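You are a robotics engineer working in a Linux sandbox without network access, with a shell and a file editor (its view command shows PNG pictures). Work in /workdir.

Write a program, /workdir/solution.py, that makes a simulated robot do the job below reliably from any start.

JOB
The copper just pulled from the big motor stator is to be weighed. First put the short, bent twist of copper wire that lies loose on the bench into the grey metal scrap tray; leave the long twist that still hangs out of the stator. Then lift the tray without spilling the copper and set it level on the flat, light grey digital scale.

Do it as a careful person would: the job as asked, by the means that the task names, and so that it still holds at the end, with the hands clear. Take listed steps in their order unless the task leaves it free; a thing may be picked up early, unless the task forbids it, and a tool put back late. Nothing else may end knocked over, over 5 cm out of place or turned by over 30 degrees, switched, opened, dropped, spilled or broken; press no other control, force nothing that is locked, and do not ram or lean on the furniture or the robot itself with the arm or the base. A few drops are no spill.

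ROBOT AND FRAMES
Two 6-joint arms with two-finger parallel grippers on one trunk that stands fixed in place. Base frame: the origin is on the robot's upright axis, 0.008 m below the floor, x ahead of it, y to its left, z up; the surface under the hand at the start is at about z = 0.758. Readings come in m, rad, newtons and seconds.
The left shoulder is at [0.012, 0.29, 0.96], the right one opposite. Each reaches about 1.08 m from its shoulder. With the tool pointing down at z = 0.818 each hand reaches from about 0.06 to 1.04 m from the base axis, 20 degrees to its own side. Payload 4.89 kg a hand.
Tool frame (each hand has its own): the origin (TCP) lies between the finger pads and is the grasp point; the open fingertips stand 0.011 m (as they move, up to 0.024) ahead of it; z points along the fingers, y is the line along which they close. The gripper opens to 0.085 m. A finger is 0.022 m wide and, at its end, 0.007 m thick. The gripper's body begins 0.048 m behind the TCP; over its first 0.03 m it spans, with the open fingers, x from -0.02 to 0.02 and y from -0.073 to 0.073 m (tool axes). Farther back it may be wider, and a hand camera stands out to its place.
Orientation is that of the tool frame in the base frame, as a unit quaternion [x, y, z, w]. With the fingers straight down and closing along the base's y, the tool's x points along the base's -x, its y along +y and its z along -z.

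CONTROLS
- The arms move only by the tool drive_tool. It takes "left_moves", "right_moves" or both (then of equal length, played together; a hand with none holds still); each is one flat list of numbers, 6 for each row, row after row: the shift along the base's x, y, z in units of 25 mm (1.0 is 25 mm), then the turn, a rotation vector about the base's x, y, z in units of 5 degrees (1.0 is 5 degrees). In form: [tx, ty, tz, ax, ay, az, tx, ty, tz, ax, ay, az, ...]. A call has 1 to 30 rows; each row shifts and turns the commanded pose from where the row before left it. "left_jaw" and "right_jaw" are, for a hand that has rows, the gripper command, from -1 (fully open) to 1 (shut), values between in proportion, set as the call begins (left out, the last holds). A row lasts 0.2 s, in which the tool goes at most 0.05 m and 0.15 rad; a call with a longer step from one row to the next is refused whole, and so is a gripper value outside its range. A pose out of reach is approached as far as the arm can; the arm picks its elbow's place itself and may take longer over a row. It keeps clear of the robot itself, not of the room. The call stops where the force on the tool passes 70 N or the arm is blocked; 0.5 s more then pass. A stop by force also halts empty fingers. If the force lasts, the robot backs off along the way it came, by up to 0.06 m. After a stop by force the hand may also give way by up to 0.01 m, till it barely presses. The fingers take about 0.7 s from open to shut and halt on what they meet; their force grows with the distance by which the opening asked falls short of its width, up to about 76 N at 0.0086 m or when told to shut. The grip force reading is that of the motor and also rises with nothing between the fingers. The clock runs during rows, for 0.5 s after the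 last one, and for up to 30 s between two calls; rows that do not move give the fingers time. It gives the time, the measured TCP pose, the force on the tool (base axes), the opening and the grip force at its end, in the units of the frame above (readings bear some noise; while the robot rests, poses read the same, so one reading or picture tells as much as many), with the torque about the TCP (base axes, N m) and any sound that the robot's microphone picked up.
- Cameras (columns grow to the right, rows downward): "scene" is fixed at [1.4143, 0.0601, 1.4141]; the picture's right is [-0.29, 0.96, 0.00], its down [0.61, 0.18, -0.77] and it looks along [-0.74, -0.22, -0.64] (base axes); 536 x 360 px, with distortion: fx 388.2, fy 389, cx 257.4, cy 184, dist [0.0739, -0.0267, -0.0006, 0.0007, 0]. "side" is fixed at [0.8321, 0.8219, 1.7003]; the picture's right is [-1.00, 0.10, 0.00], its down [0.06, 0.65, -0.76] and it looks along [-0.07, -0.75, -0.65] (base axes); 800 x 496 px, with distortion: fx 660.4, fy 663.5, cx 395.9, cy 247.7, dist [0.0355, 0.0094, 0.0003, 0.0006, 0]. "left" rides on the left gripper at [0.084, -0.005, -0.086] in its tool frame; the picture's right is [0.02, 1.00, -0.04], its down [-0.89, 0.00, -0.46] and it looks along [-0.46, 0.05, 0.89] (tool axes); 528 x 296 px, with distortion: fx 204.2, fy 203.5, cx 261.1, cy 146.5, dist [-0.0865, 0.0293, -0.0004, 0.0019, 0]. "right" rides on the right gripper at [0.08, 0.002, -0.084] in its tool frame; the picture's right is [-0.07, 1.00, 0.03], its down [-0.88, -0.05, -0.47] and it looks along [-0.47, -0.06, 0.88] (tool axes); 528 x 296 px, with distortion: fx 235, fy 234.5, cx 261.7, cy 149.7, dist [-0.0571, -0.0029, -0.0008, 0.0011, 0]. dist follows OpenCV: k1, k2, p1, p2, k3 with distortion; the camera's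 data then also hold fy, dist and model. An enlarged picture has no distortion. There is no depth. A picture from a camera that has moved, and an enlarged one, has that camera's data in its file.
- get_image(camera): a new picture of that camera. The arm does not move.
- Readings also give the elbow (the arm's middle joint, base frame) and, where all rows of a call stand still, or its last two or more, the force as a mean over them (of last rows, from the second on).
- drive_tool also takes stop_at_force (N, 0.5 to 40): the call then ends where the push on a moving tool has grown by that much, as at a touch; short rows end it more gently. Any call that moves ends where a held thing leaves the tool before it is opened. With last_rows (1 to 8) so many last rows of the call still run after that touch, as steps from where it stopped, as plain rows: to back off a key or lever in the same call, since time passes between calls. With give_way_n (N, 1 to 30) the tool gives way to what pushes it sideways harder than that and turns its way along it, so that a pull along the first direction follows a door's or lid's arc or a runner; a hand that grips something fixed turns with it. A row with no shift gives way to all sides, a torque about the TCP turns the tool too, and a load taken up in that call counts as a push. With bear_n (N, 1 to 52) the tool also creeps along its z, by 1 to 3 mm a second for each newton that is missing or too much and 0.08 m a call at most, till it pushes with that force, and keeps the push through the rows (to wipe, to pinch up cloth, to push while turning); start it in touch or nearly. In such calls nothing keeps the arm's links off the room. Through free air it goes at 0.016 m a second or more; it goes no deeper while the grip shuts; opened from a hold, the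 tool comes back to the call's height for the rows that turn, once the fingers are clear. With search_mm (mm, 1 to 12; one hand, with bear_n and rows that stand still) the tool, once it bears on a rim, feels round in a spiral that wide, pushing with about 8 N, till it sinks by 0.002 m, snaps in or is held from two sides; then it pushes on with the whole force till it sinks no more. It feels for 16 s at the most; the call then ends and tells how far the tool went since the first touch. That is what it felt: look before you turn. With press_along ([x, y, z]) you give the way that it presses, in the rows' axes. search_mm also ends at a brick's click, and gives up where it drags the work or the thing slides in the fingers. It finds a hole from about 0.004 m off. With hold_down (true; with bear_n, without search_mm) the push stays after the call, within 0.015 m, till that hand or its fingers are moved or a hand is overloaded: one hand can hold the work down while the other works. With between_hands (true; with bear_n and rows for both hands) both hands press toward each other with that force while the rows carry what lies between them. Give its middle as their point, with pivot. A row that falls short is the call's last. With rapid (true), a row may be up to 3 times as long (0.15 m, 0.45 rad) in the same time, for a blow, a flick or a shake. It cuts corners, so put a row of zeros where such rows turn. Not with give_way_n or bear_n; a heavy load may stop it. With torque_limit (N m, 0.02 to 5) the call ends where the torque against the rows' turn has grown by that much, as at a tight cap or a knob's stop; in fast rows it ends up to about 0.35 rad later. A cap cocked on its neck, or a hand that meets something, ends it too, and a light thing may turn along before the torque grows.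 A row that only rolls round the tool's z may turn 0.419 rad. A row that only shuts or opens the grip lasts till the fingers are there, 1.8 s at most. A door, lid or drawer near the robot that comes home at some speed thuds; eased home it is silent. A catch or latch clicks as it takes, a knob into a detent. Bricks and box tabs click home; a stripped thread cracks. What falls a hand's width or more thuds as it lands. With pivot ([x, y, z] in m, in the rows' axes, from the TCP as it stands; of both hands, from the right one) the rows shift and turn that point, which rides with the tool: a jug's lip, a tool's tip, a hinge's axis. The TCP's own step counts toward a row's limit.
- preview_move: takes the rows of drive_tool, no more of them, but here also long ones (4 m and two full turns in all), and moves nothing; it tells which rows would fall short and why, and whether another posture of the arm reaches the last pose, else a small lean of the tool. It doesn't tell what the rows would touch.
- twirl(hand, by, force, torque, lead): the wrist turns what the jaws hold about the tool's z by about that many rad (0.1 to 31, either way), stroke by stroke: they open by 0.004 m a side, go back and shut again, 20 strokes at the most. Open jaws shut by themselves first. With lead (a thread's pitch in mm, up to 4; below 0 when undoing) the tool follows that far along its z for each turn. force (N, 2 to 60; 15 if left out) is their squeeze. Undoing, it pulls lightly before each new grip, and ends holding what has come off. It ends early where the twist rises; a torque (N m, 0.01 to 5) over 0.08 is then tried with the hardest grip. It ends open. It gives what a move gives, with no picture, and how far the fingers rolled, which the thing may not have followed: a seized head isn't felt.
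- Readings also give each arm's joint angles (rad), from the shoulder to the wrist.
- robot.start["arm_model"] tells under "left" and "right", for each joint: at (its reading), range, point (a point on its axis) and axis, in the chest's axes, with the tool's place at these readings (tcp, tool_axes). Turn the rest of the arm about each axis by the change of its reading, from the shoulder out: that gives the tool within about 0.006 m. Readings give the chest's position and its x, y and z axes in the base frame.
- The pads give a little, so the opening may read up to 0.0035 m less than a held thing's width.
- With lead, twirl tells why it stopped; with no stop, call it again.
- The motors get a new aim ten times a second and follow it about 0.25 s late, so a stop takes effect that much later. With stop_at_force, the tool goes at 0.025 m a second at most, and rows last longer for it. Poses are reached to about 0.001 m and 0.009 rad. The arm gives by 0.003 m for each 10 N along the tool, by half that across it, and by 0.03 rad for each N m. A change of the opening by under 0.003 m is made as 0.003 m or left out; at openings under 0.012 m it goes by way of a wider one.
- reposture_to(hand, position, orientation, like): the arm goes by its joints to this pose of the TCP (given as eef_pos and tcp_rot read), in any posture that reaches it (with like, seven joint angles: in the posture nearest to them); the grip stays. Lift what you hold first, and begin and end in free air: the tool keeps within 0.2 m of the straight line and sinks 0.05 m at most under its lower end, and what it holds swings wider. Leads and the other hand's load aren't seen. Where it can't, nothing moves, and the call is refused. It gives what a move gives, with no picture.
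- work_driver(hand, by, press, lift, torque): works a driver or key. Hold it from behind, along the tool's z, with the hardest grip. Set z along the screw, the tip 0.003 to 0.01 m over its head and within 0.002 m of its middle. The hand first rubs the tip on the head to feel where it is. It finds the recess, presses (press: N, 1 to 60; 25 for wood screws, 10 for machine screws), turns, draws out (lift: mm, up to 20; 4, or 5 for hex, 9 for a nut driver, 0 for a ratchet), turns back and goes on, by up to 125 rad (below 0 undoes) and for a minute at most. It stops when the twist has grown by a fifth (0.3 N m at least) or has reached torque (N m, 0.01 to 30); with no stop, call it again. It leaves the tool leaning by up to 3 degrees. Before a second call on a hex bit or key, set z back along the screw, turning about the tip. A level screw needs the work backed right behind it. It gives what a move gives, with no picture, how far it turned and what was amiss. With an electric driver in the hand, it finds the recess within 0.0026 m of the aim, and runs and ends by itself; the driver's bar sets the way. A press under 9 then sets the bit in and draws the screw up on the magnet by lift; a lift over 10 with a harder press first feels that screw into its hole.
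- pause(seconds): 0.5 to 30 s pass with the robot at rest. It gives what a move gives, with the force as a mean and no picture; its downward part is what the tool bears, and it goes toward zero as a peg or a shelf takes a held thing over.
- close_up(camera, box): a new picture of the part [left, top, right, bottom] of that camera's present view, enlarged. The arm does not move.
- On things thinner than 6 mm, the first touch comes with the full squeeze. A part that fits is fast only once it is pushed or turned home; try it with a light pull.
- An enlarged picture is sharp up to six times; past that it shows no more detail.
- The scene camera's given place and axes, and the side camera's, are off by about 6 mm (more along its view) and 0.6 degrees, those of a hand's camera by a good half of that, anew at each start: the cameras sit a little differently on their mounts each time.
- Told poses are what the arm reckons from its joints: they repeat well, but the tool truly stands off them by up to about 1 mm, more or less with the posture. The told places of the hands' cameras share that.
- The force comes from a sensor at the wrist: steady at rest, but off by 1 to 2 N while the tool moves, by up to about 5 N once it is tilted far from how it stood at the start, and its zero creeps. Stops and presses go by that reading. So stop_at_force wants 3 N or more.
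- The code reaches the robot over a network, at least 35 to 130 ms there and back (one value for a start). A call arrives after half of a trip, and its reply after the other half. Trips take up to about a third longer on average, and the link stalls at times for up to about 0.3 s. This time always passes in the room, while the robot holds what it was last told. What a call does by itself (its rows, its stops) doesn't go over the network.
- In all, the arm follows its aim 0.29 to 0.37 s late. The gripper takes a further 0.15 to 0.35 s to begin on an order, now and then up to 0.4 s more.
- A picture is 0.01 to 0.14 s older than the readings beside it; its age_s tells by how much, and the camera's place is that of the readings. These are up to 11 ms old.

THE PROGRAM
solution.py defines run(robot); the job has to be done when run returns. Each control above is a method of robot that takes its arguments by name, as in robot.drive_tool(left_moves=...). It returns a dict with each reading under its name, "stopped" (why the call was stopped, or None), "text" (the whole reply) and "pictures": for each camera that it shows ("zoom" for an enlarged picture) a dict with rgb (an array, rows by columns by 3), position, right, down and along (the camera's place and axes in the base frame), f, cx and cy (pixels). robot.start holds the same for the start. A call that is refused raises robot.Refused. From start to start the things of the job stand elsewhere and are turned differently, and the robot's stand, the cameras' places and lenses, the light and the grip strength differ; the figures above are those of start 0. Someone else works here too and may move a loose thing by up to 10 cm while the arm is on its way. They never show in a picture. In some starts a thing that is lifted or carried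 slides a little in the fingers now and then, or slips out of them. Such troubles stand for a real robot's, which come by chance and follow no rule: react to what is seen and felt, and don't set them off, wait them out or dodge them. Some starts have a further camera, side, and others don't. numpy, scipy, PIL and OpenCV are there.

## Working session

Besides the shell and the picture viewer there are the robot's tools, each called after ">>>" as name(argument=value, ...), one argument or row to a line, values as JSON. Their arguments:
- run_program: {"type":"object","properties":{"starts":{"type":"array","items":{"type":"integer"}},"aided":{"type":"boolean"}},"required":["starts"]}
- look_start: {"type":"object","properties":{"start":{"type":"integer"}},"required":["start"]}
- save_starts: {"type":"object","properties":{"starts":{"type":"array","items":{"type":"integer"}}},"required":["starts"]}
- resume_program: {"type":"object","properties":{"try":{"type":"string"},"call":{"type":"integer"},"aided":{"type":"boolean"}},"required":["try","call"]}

Start 0 reads:
time: 0.0
left_eef_pos: [0.5522, 0.0967, 1.0622]
left_tcp_rot: [0.0, 1.0, 0.0, 0.0]
left_wrist_force: [0.0, 0.0, 0.0]
left_moment: [0.0, 0.0, 0.0]
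left_gripper_width: 0.0852
left_grasp_force: 0.1
left_joint angles: [0.353, 0.209, 0.0, 1.546, 1.754, 1.571, 0.351]
left_elbow: [0.1401, 0.3829, 1.3761]
right_eef_pos: [0.6561, -0.4251, 1.0892]
right_tcp_rot: [0.0, 1.0, 0.0, 0.0]
right_wrist_force: [0.0, 0.0, 0.0]
right_moment: [0.0, 0.0, 0.0]
right_gripper_width: 0.0852
right_grasp_force: 0.1
right_joint angles: [-0.236, 0.216, 0.0, 1.466, 1.682, 1.571, -0.236]
right_elbow: [0.15, -0.434, 1.3751]
chest position: [-0.0001, -0.0001, 0.9599]
chest axes: [[1.0, -0.0001, 0.0], [0.0001, 1.0, 0.0], [0.0, 0.0, 1.0]]
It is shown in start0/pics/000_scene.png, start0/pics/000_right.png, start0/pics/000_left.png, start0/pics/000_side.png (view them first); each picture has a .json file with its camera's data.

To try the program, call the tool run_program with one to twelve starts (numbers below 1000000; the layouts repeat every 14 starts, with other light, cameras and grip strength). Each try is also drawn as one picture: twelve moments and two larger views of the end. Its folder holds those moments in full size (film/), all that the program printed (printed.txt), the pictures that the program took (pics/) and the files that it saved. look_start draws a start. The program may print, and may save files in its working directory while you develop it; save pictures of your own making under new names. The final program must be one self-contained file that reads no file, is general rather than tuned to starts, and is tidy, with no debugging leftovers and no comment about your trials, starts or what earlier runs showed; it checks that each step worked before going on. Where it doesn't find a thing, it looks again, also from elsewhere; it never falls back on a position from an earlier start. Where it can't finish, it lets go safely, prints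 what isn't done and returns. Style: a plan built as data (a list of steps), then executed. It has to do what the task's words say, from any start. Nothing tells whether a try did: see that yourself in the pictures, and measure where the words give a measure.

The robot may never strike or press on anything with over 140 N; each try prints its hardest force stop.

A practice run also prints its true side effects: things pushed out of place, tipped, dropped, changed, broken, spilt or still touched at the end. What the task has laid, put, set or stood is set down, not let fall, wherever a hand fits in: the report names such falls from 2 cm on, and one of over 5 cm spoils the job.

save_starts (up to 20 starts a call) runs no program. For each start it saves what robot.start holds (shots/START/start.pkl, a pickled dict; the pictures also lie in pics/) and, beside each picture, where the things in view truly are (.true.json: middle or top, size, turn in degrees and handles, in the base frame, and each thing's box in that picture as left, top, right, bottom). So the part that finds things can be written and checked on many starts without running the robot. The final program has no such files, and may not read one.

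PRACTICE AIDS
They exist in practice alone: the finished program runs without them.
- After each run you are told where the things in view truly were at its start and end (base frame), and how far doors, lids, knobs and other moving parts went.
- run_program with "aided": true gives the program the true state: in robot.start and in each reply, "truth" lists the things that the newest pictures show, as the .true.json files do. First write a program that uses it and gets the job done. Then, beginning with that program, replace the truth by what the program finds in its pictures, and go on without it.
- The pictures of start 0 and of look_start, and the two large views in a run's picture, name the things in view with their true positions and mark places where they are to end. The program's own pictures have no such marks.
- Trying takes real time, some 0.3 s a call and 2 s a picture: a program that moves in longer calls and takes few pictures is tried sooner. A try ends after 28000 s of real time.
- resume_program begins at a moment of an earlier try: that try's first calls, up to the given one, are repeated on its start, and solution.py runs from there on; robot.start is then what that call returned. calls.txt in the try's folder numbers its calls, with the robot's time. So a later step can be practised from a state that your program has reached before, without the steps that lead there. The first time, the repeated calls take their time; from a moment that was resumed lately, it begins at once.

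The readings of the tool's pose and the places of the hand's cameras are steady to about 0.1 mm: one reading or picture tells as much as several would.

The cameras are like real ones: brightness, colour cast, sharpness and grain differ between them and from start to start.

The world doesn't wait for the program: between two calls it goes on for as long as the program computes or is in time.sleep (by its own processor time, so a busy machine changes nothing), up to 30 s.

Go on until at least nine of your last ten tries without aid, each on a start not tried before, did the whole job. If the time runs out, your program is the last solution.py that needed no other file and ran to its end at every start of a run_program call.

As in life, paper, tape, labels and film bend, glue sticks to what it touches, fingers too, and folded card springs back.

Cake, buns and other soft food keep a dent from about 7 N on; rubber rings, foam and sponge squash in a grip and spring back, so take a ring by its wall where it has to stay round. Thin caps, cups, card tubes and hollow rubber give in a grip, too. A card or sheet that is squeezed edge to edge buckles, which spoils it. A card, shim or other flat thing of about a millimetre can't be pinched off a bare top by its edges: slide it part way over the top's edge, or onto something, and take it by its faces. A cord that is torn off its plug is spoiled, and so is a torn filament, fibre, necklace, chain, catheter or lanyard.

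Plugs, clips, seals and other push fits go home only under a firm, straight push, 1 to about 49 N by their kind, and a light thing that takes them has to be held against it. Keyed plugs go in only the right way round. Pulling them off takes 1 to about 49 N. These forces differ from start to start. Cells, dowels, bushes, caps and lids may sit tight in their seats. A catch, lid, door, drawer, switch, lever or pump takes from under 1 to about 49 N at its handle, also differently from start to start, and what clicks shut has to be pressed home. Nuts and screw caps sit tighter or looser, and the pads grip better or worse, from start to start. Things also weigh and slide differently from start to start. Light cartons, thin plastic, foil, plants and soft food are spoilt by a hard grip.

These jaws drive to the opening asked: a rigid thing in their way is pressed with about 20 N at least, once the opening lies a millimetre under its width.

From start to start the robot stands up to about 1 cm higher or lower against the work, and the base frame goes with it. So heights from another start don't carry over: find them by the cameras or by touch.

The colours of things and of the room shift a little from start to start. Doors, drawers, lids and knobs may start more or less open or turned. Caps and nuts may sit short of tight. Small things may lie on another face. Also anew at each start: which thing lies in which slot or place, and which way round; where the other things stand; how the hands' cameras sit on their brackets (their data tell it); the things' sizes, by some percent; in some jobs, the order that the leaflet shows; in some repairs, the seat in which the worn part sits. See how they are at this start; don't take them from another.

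```bash
cd /workdir; ls -laR . | head -50; cat start0/pics/*.json; nproc; python3 -c "import cv2,scipy,numpy;print(cv2.__version__,scipy.__version__,numpy.__version__)"; pip list 2>/dev/null
```

```text
.:
total 16
drwxr-xr-x  4 agent agent 4096 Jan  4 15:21 .
drwxr-xr-x 22 root  root  4096 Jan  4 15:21 ..
drwxr-xr-x  2 agent agent 4096 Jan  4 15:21 pics
drwxr-xr-x  3 agent agent 4096 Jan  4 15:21 start0

./pics:
total 8
drwxr-xr-x 2 agent agent 4096 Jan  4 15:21 .
drwxr-xr-x 4 agent agent 4096 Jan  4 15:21 ..

./start0:
total 12
drwxr-xr-x 3 agent agent 4096 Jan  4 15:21 .
drwxr-xr-x 4 agent agent 4096 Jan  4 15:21 ..
drwxr-xr-x 2 agent agent 4096 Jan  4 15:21 pics

./start0/pics:
total 1544
drwxr-xr-x 2 agent agent   4096 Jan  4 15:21 .
drwxr-xr-x 3 agent agent   4096 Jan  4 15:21 ..
-rw-r--r-- 1 agent agent    275 Jan  1  1970 000_left.json
-rw-r--r-- 1 agent agent 302945 Jan  1  1970 000_left.png
-rw-r--r-- 1 agent agent    280 Jan  1  1970 000_right.json
-rw-r--r-- 1 agent agent 268795 Jan  1  1970 000_right.png
-rw-r--r-- 1 agent agent    275 Jan  1  1970 000_scene.json
-rw-r--r-- 1 agent agent 342526 Jan  1  1970 000_scene.png
-rw-r--r-- 1 agent agent    273 Jan  1  1970 000_side.json
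-rw-r--r-- 1 agent agent 638245 Jan  1  1970 000_side.png
{"position": [0.4689, 0.092, 1.1477], "right": [-0.0201, 0.999, 0.0398], "down": [0.8863, -0.0006, 0.463], "along": [0.4626, 0.0446, -0.8854], "f": 204.2, "cx": 261.1, "cy": 146.5, "fy": 203.5, "dist": [-0.0865, 0.0293, -0.0004, 0.0019, 0], "model": "radial", "age_s": 0.027}{"position": [0.5762, -0.4244, 1.1724], "right": [0.072, 0.9968, -0.0332], "down": [0.8795, -0.0477, 0.4735], "along": [0.4705, -0.0633, -0.8802], "f": 235.0, "cx": 261.7, "cy": 149.7, "fy": 234.5, "dist": [-0.0571, -0.0029, -0.0008, 0.0011, 0], "model": "radial", "age_s": 0.015}{"position": [1.4143, 0.0601, 1.4141], "right": [-0.2869, 0.958, 0.0], "down": [0.6096, 0.1826, -0.7714], "along": [-0.739, -0.2213, -0.6364], "f": 388.2, "cx": 257.4, "cy": 184.0, "fy": 389.0, "dist": [0.0739, -0.0267, -0.0006, 0.0007, 0], "model": "radial", "age_s": 0.042}{"position": [0.8321, 0.8219, 1.7003], "right": [-0.9952, 0.0979, 0.0], "down": [0.0641, 0.6514, -0.7561], "along": [-0.074, -0.7524, -0.6545], "f": 660.4, "cx": 395.9, "cy": 247.7, "fy": 663.5, "dist": [0.0355, 0.0094, 0.0003, 0.0006, 0], "model": "radial", "age_s": 0.03}2
4.12.0 1.16.1 2.3.5
```

View /workdir/start0/pics/000_scene.png

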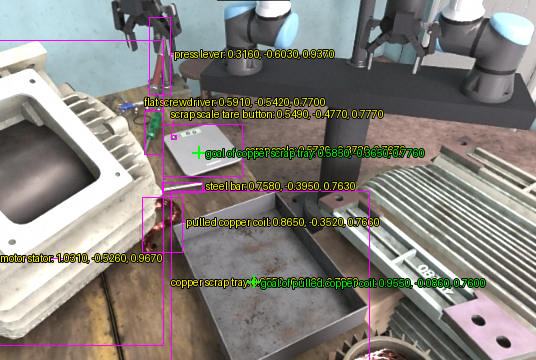

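View /workdir/start0/pics/000_right.png

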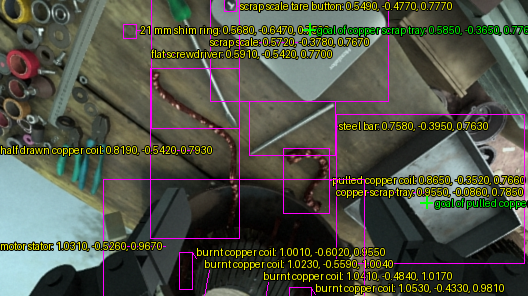

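View /workdir/start0/pics/000_left.png

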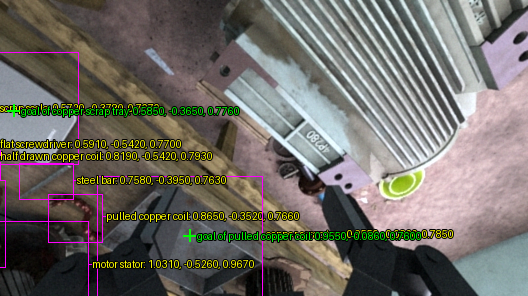

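View /workdir/start0/pics/000_side.png

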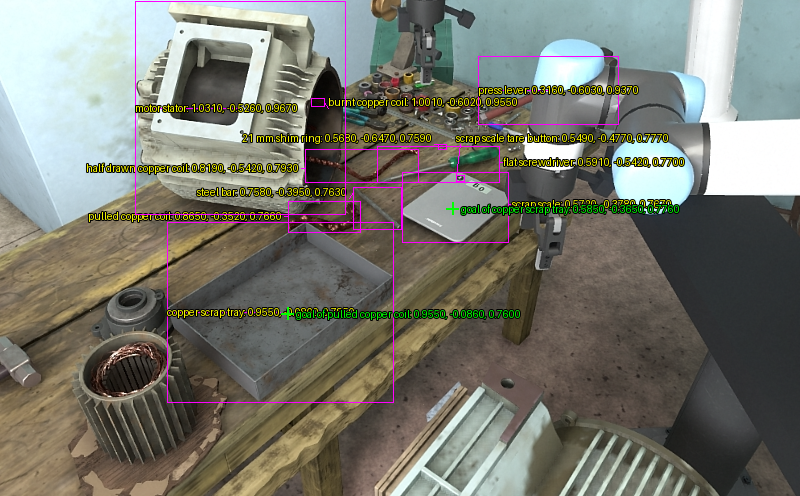

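>>> save_starts(
  starts=[0,1,2,3,4,5,6,7,8,9,10,11,12,13,14,15,16,17,18,19],
)

```text
shots/0: start.pkl, pics/000_scene.true.json, pics/000_right.true.json, pics/000_left.true.json, pics/000_side.true.json
shots/1: start.pkl, pics/000_scene.true.json, pics/000_right.true.json, pics/000_left.true.json, pics/000_side.true.json
shots/2: start.pkl, pics/000_scene.true.json, pics/000_right.true.json, pics/000_left.true.json, pics/000_side.true.json
shots/3: start.pkl, pics/000_scene.true.json, pics/000_right.true.json, pics/000_left.true.json, pics/000_side.true.json
shots/4: start.pkl, pics/000_scene.true.json, pics/000_right.true.json, pics/000_left.true.json, pics/000_side.true.json
shots/5: start.pkl, pics/000_scene.true.json, pics/000_right.true.json, pics/000_left.true.json, pics/000_side.true.json
shots/6: start.pkl, pics/000_scene.true.json, pics/000_right.true.json, pics/000_left.true.json, pics/000_side.true.json
shots/7: start.pkl, pics/000_scene.true.json, pics/000_right.true.json, pics/000_left.true.json, pics/000_side.true.json
shots/8: start.pkl, pics/000_scene.true.json, pics/000_right.true.json, pics/000_left.true.json, pics/000_side.true.json
shots/9: start.pkl, pics/000_scene.true.json, pics/000_right.true.json, pics/000_left.true.json, pics/000_side.true.json
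shots/10: start.pkl, pics/000_scene.true.json, pics/000_right.true.json, pics/000_left.true.json, pics/000_side.true.json
shots/11: start.pkl, pics/000_scene.true.json, pics/000_right.true.json, pics/000_left.true.json, pics/000_side.true.json
shots/12: start.pkl, pics/000_scene.true.json, pics/000_right.true.json, pics/000_left.true.json, pics/000_side.true.json
shots/13: start.pkl, pics/000_scene.true.json, pics/000_right.true.json, pics/000_left.true.json, pics/000_side.true.json
shots/14: start.pkl, pics/000_scene.true.json, pics/000_right.true.json, pics/000_left.true.json, pics/000_side.true.json
shots/15: start.pkl, pics/000_scene.true.json, pics/000_right.true.json, pics/000_left.true.json, pics/000_side.true.json
shots/16: start.pkl, pics/000_scene.true.json, pics/000_right.true.json, pics/000_left.true.json, pics/000_side.true.json
shots/17: start.pkl, pics/000_scene.true.json, pics/000_right.true.json, pics/000_left.true.json, pics/000_side.true.json
shots/18: start.pkl, pics/000_scene.true.json, pics/000_right.true.json, pics/000_left.true.json, pics/000_side.true.json
shots/19: start.pkl, pics/000_scene.true.json, pics/000_right.true.json, pics/000_left.true.json, pics/000_side.true.json
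```

```bash
cd /workdir; ls -R shots/0; cat shots/0/pics/000_side.true.json; echo; python3 -c "
import pickle
s=pickle.load(open('shots/0/start.pkl','rb'))
for k,v in s.items():
    if k=='pictures':
        for c,p in v.items(): print(c,{a:(b if a!='rgb' else b.shape) for a,b in p.items()})
    else: print(k,repr(v))
"
```

```text
shots/0:
pics
start.pkl

shots/0/pics:
000_left.json
000_left.png
000_left.true.json
000_right.json
000_right.png
000_right.true.json
000_scene.json
000_scene.png
000_scene.true.json
000_side.json
000_side.png
000_side.true.json
{"time_s": 0.0, "things": [{"name": "pulled copper coil", "centre": [0.865, -0.352, 0.766], "corners": [[0.948, -0.332, 0.766], [0.948, -0.332, 0.766], [0.812, -0.343, 0.766], [0.82, -0.4, 0.766]], "top_z": 0.766, "box": [288, 201, 360, 232]}, {"name": "copper scrap tray", "top": [0.955, -0.086, 0.76], "size": [0.328, 0.238], "yaw": -137.0}, {"name": "copper scrap tray", "centre": [0.955, -0.086, 0.785], "size": [0.343, 0.253, 0.055], "yaw": -137.0, "tilt": 0, "foot_top_z": [0.758, 0.813], "box": [167, 222, 393, 402]}, {"name": "scrap scale pan", "top": [0.585, -0.365, 0.776], "size": [0.146, 0.14], "yaw": -46.0}, {"name": "scrap scale", "centre": [0.572, -0.378, 0.767], "size": [0.17, 0.22, 0.018], "yaw": -46.0, "tilt": 0, "foot_top_z": [0.758, 0.776], "box": [402, 172, 508, 242]}, {"name": "scrap scale tare button", "centre": [0.549, -0.477, 0.777], "handles": [[0.549, -0.477, 0.778]], "moves": "slides", "axis": [0.0, 0.0, -1.0], "now": -0.0, "shut_open": [0.0, 0.002], "box": [456, 175, 464, 181]}, {"name": "steel bar", "centre": [0.758, -0.395, 0.763], "size": [0.18, 0.011, 0.01], "yaw": -59.0, "tilt": 0, "foot_top_z": [0.758, 0.768], "box": [353, 187, 401, 229]}, {"name": "half drawn copper coil", "centre": [0.819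, -0.542, 0.793], "corners": [[1.024, -0.552, 0.83], [1.024, -0.552, 0.83], [0.635, -0.621, 0.762], [0.635, -0.621, 0.762]], "top_z": 0.83, "box": [305, 149, 418, 182]}, {"name": "flat screwdriver", "centre": [0.591, -0.542, 0.77], "size": [0.324, 0.03, 0.03], "yaw": 16.0, "tilt": 2, "foot_top_z": [0.748, 0.791], "box": [377, 146, 499, 182]}, {"name": "burnt copper coil", "centre": [1.041, -0.484, 1.017], "corners": [[1.172, -0.526, 1.01], [1.172, -0.526, 1.01], [0.911, -0.442, 1.009], [0.911, -0.442, 1.009]], "top_z": 1.019}, {"name": "burnt copper coil", "centre": [1.023, -0.559, 1.004], "corners": [[1.149, -0.599, 0.997], [1.149, -0.599, 0.997], [0.897, -0.518, 0.996], [0.897, -0.518, 0.996]], "top_z": 1.005}, {"name": "21 mm shim ring", "centre": [0.568, -0.647, 0.759], "size": [0.021, 0.021, 0.003], "yaw": -93.0, "tilt": 0, "foot_top_z": [0.758, 0.761], "box": [438, 144, 446, 149]}, {"name": "burnt copper coil", "centre": [1.001, -0.602, 0.955], "corners": [[1.134, -0.645, 0.948], [1.134, -0.645, 0.948], [0.868, -0.559, 0.947], [0.868, -0.559, 0.947]], "top_z": 0.957, "box": [311, 98, 324, 106]}, {"name": "motor stator", "centre": [1.031, -0.526, 0.967], "size": [0.453, 0.36, 0.417], "yaw": -108.0, "tilt": 0, "foot_top_z": [0.758, 1.175], "box": [135, 1, 345, 214]}, {"name": "burnt copper coil", "centre": [1.053, -0.433, 0.981], "corners": [[1.188, -0.476, 0.974], [1.188, -0.476, 0.974], [0.917, -0.389, 0.973], [0.917, -0.389, 0.973]], "top_z": 0.983}, {"name": "press lever", "centre": [0.316, -0.603, 0.937], "handles": [[0.413, -0.572, 0.914]], "moves": "turns", "axis": [0.39, -0.92, 0.0], "pivot": [0.176, -0.68, 0.973], "now": -0.0, "shut_open": [0.0, 100.0], "box": [478, 56, 618, 124]}]}
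stopped None
text 'time: 0.0\nleft_eef_pos: [0.5522, 0.0967, 1.0622]\nleft_tcp_rot: [0.0, 1.0, 0.0, 0.0]\nleft_wrist_force: [0.0, 0.0, 0.0]\nleft_moment: [0.0, 0.0, 0.0]\nleft_gripper_width: 0.0852\nleft_grasp_force: 0.1\nleft_joint angles: [0.353, 0.209, 0.0, 1.546, 1.754, 1.571, 0.351]\nleft_elbow: [0.1401, 0.3829, 1.3761]\nright_eef_pos: [0.6561, -0.4251, 1.0892]\nright_tcp_rot: [0.0, 1.0, 0.0, 0.0]\nright_wrist_force: [0.0, 0.0, 0.0]\nright_moment: [0.0, 0.0, 0.0]\nright_gripper_width: 0.0852\nright_grasp_force: 0.1\nright_joint angles: [-0.236, 0.216, 0.0, 1.466, 1.682, 1.571, -0.236]\nright_elbow: [0.15, -0.434, 1.3751]\nchest position: [-0.0001, -0.0001, 0.9599]\nchest axes: [[1.0, -0.0001, 0.0], [0.0001, 1.0, 0.0], [0.0, 0.0, 1.0]]'
time 0.0
left_eef_pos [0.5522, 0.0967, 1.0622]
left_tcp_rot [0.0, 1.0, 0.0, 0.0]
left_wrist_force [0.0, 0.0, 0.0]
left_moment [0.0, 0.0, 0.0]
left_gripper_width 0.0852
left_grasp_force 0.1
left_joint angles [0.353, 0.209, 0.0, 1.546, 1.754, 1.571, 0.351]
left_elbow [0.1401, 0.3829, 1.3761]
right_eef_pos [0.6561, -0.4251, 1.0892]
right_tcp_rot [0.0, 1.0, 0.0, 0.0]
right_wrist_force [0.0, 0.0, 0.0]
right_moment [0.0, 0.0, 0.0]
right_gripper_width 0.0852
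right_grasp_force 0.1
right_joint angles [-0.236, 0.216, 0.0, 1.466, 1.682, 1.571, -0.236]
right_elbow [0.15, -0.434, 1.3751]
chest position [-0.0001, -0.0001, 0.9599]
chest axes [[1.0, -0.0001, 0.0], [0.0001, 1.0, 0.0], [0.0, 0.0, 1.0]]
scene {'position': array([1.4143, 0.0601, 1.4141]), 'right': array([-0.2869,  0.958 ,  0.    ]), 'down': array([ 0.6096,  0.1826, -0.7714]), 'along': array([-0.739 , -0.2213, -0.6364]), 'f': 388.2, 'cx': 257.4, 'cy': 184.0, 'fy': 389.0, 'dist': array([ 0.0739, -0.0267, -0.0006,  0.0007,  0.    ]), 'model': 'radial', 'age_s': 0.042, 'rgb': (360, 536, 3)}
right {'position': array([ 0.5762, -0.4244,  1.1724]), 'right': array([ 0.072 ,  0.9968, -0.0332]), 'down': array([ 0.8795, -0.0477,  0.4735]), 'along': array([ 0.4705, -0.0633, -0.8802]), 'f': 235.0, 'cx': 261.7, 'cy': 149.7, 'fy': 234.5, 'dist': array([-0.0571, -0.0029, -0.0008,  0.0011,  0.    ]), 'model': 'radial', 'age_s': 0.015, 'rgb': (296, 528, 3)}
left {'position': array([0.4689, 0.092 , 1.1477]), 'right': array([-0.0201,  0.999 ,  0.0398]), 'down': array([ 8.863e-01, -6.000e-04,  4.630e-01]), 'along': array([ 0.4626,  0.0446, -0.8854]), 'f': 204.2, 'cx': 261.1, 'cy': 146.5, 'fy': 203.5, 'dist': array([-0.0865,  0.0293, -0.0004,  0.0019,  0.    ]), 'model': 'radial', 'age_s': 0.027, 'rgb': (296, 528, 3)}
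side {'position': array([0.8321, 0.8219, 1.7003]), 'right': array([-0.9952,  0.0979,  0.    ]), 'down': array([ 0.0641,  0.6514, -0.7561]), 'along': array([-0.074 , -0.7524, -0.6545]), 'f': 660.4, 'cx': 395.9, 'cy': 247.7, 'fy': 663.5, 'dist': array([0.0355, 0.0094, 0.0003, 0.0006, 0.    ]), 'model': 'radial', 'age_s': 0.03, 'rgb': (496, 800, 3)}
arm_model {'left': {'at': [0.35168, 0.20874, 0.0, 1.54549, 1.75423, 1.57115, 0.35133], 'range': [[-2.96706, 2.96706], [-1.65806, 1.95477], [0.0, 0.0], [0.03491, 2.86234], [-1.15192, 4.76475], [-2.96706, 2.96706], [-3.05433, 3.05433]], 'point': [[0.06, 0.42, 0.0], [0.0125, 0.2904, 0.0], [0.0125, 0.2904, 0.0], [0.1403, 0.3831, 0.4158], [0.5021, 0.2503, 0.3442], [0.4584, 0.1311, 0.3442], [0.5522, 0.0966, 0.2442]], 'axis': [[0.0, 0.0, -1.0], [0.3445, 0.9388, 0.0], [0.0, 0.0, 0.0], [0.3445, 0.9388, 0.0], [-0.3445, -0.9388, 0.0], [0.9388, -0.3445, -0.0001], [0.0, -0.0003, 1.0]], 'slides': [False, False, False, False, False, False, False], 'tcp': [0.5523, 0.0967, 0.1022], 'tool_axes': [[-1.0, 0.0005, 0.0], [0.0005, 1.0, 0.0003], [0.0, 0.0003, -1.0]]}, 'right': {'at': [-0.23475, 0.2166, 0.0, 1.46625, 1.68302, 1.57132, -0.2351], 'range': [[-2.96706, 2.96706], [-1.65806, 1.95477], [0.0, 0.0], [0.03491, 2.86234], [-1.15192, 4.76475], [-2.96706, 2.96706], [-3.05433, 3.05433]], 'point': [[0.06, -0.42, 0.0], [0.0921, -0.2858, 0.0], [0.0921, -0.2858, 0.0], [0.1505, -0.4344, 0.4151], [0.5293, -0.5251, 0.3712], [0.5589, -0.4016, 0.3712], [0.6561, -0.4249, 0.2713]], 'axis': [[0.0, 0.0, 1.0], [0.2327, 0.9726, 0.0], [0.0, 0.0, 0.0], [0.2327, 0.9726, 0.0], [-0.2327, -0.9726, 0.0], [-0.9726, 0.2327, -0.0001], [0.0, -0.0005, -1.0]], 'slides': [False, False, False, False, False, False, False], 'tcp': [0.6561, -0.425, 0.1292], 'tool_axes': [[-1.0, -0.0003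, 0.0], [-0.0003, 1.0, -0.0005], [0.0, -0.0005, -1.0]]}}
```

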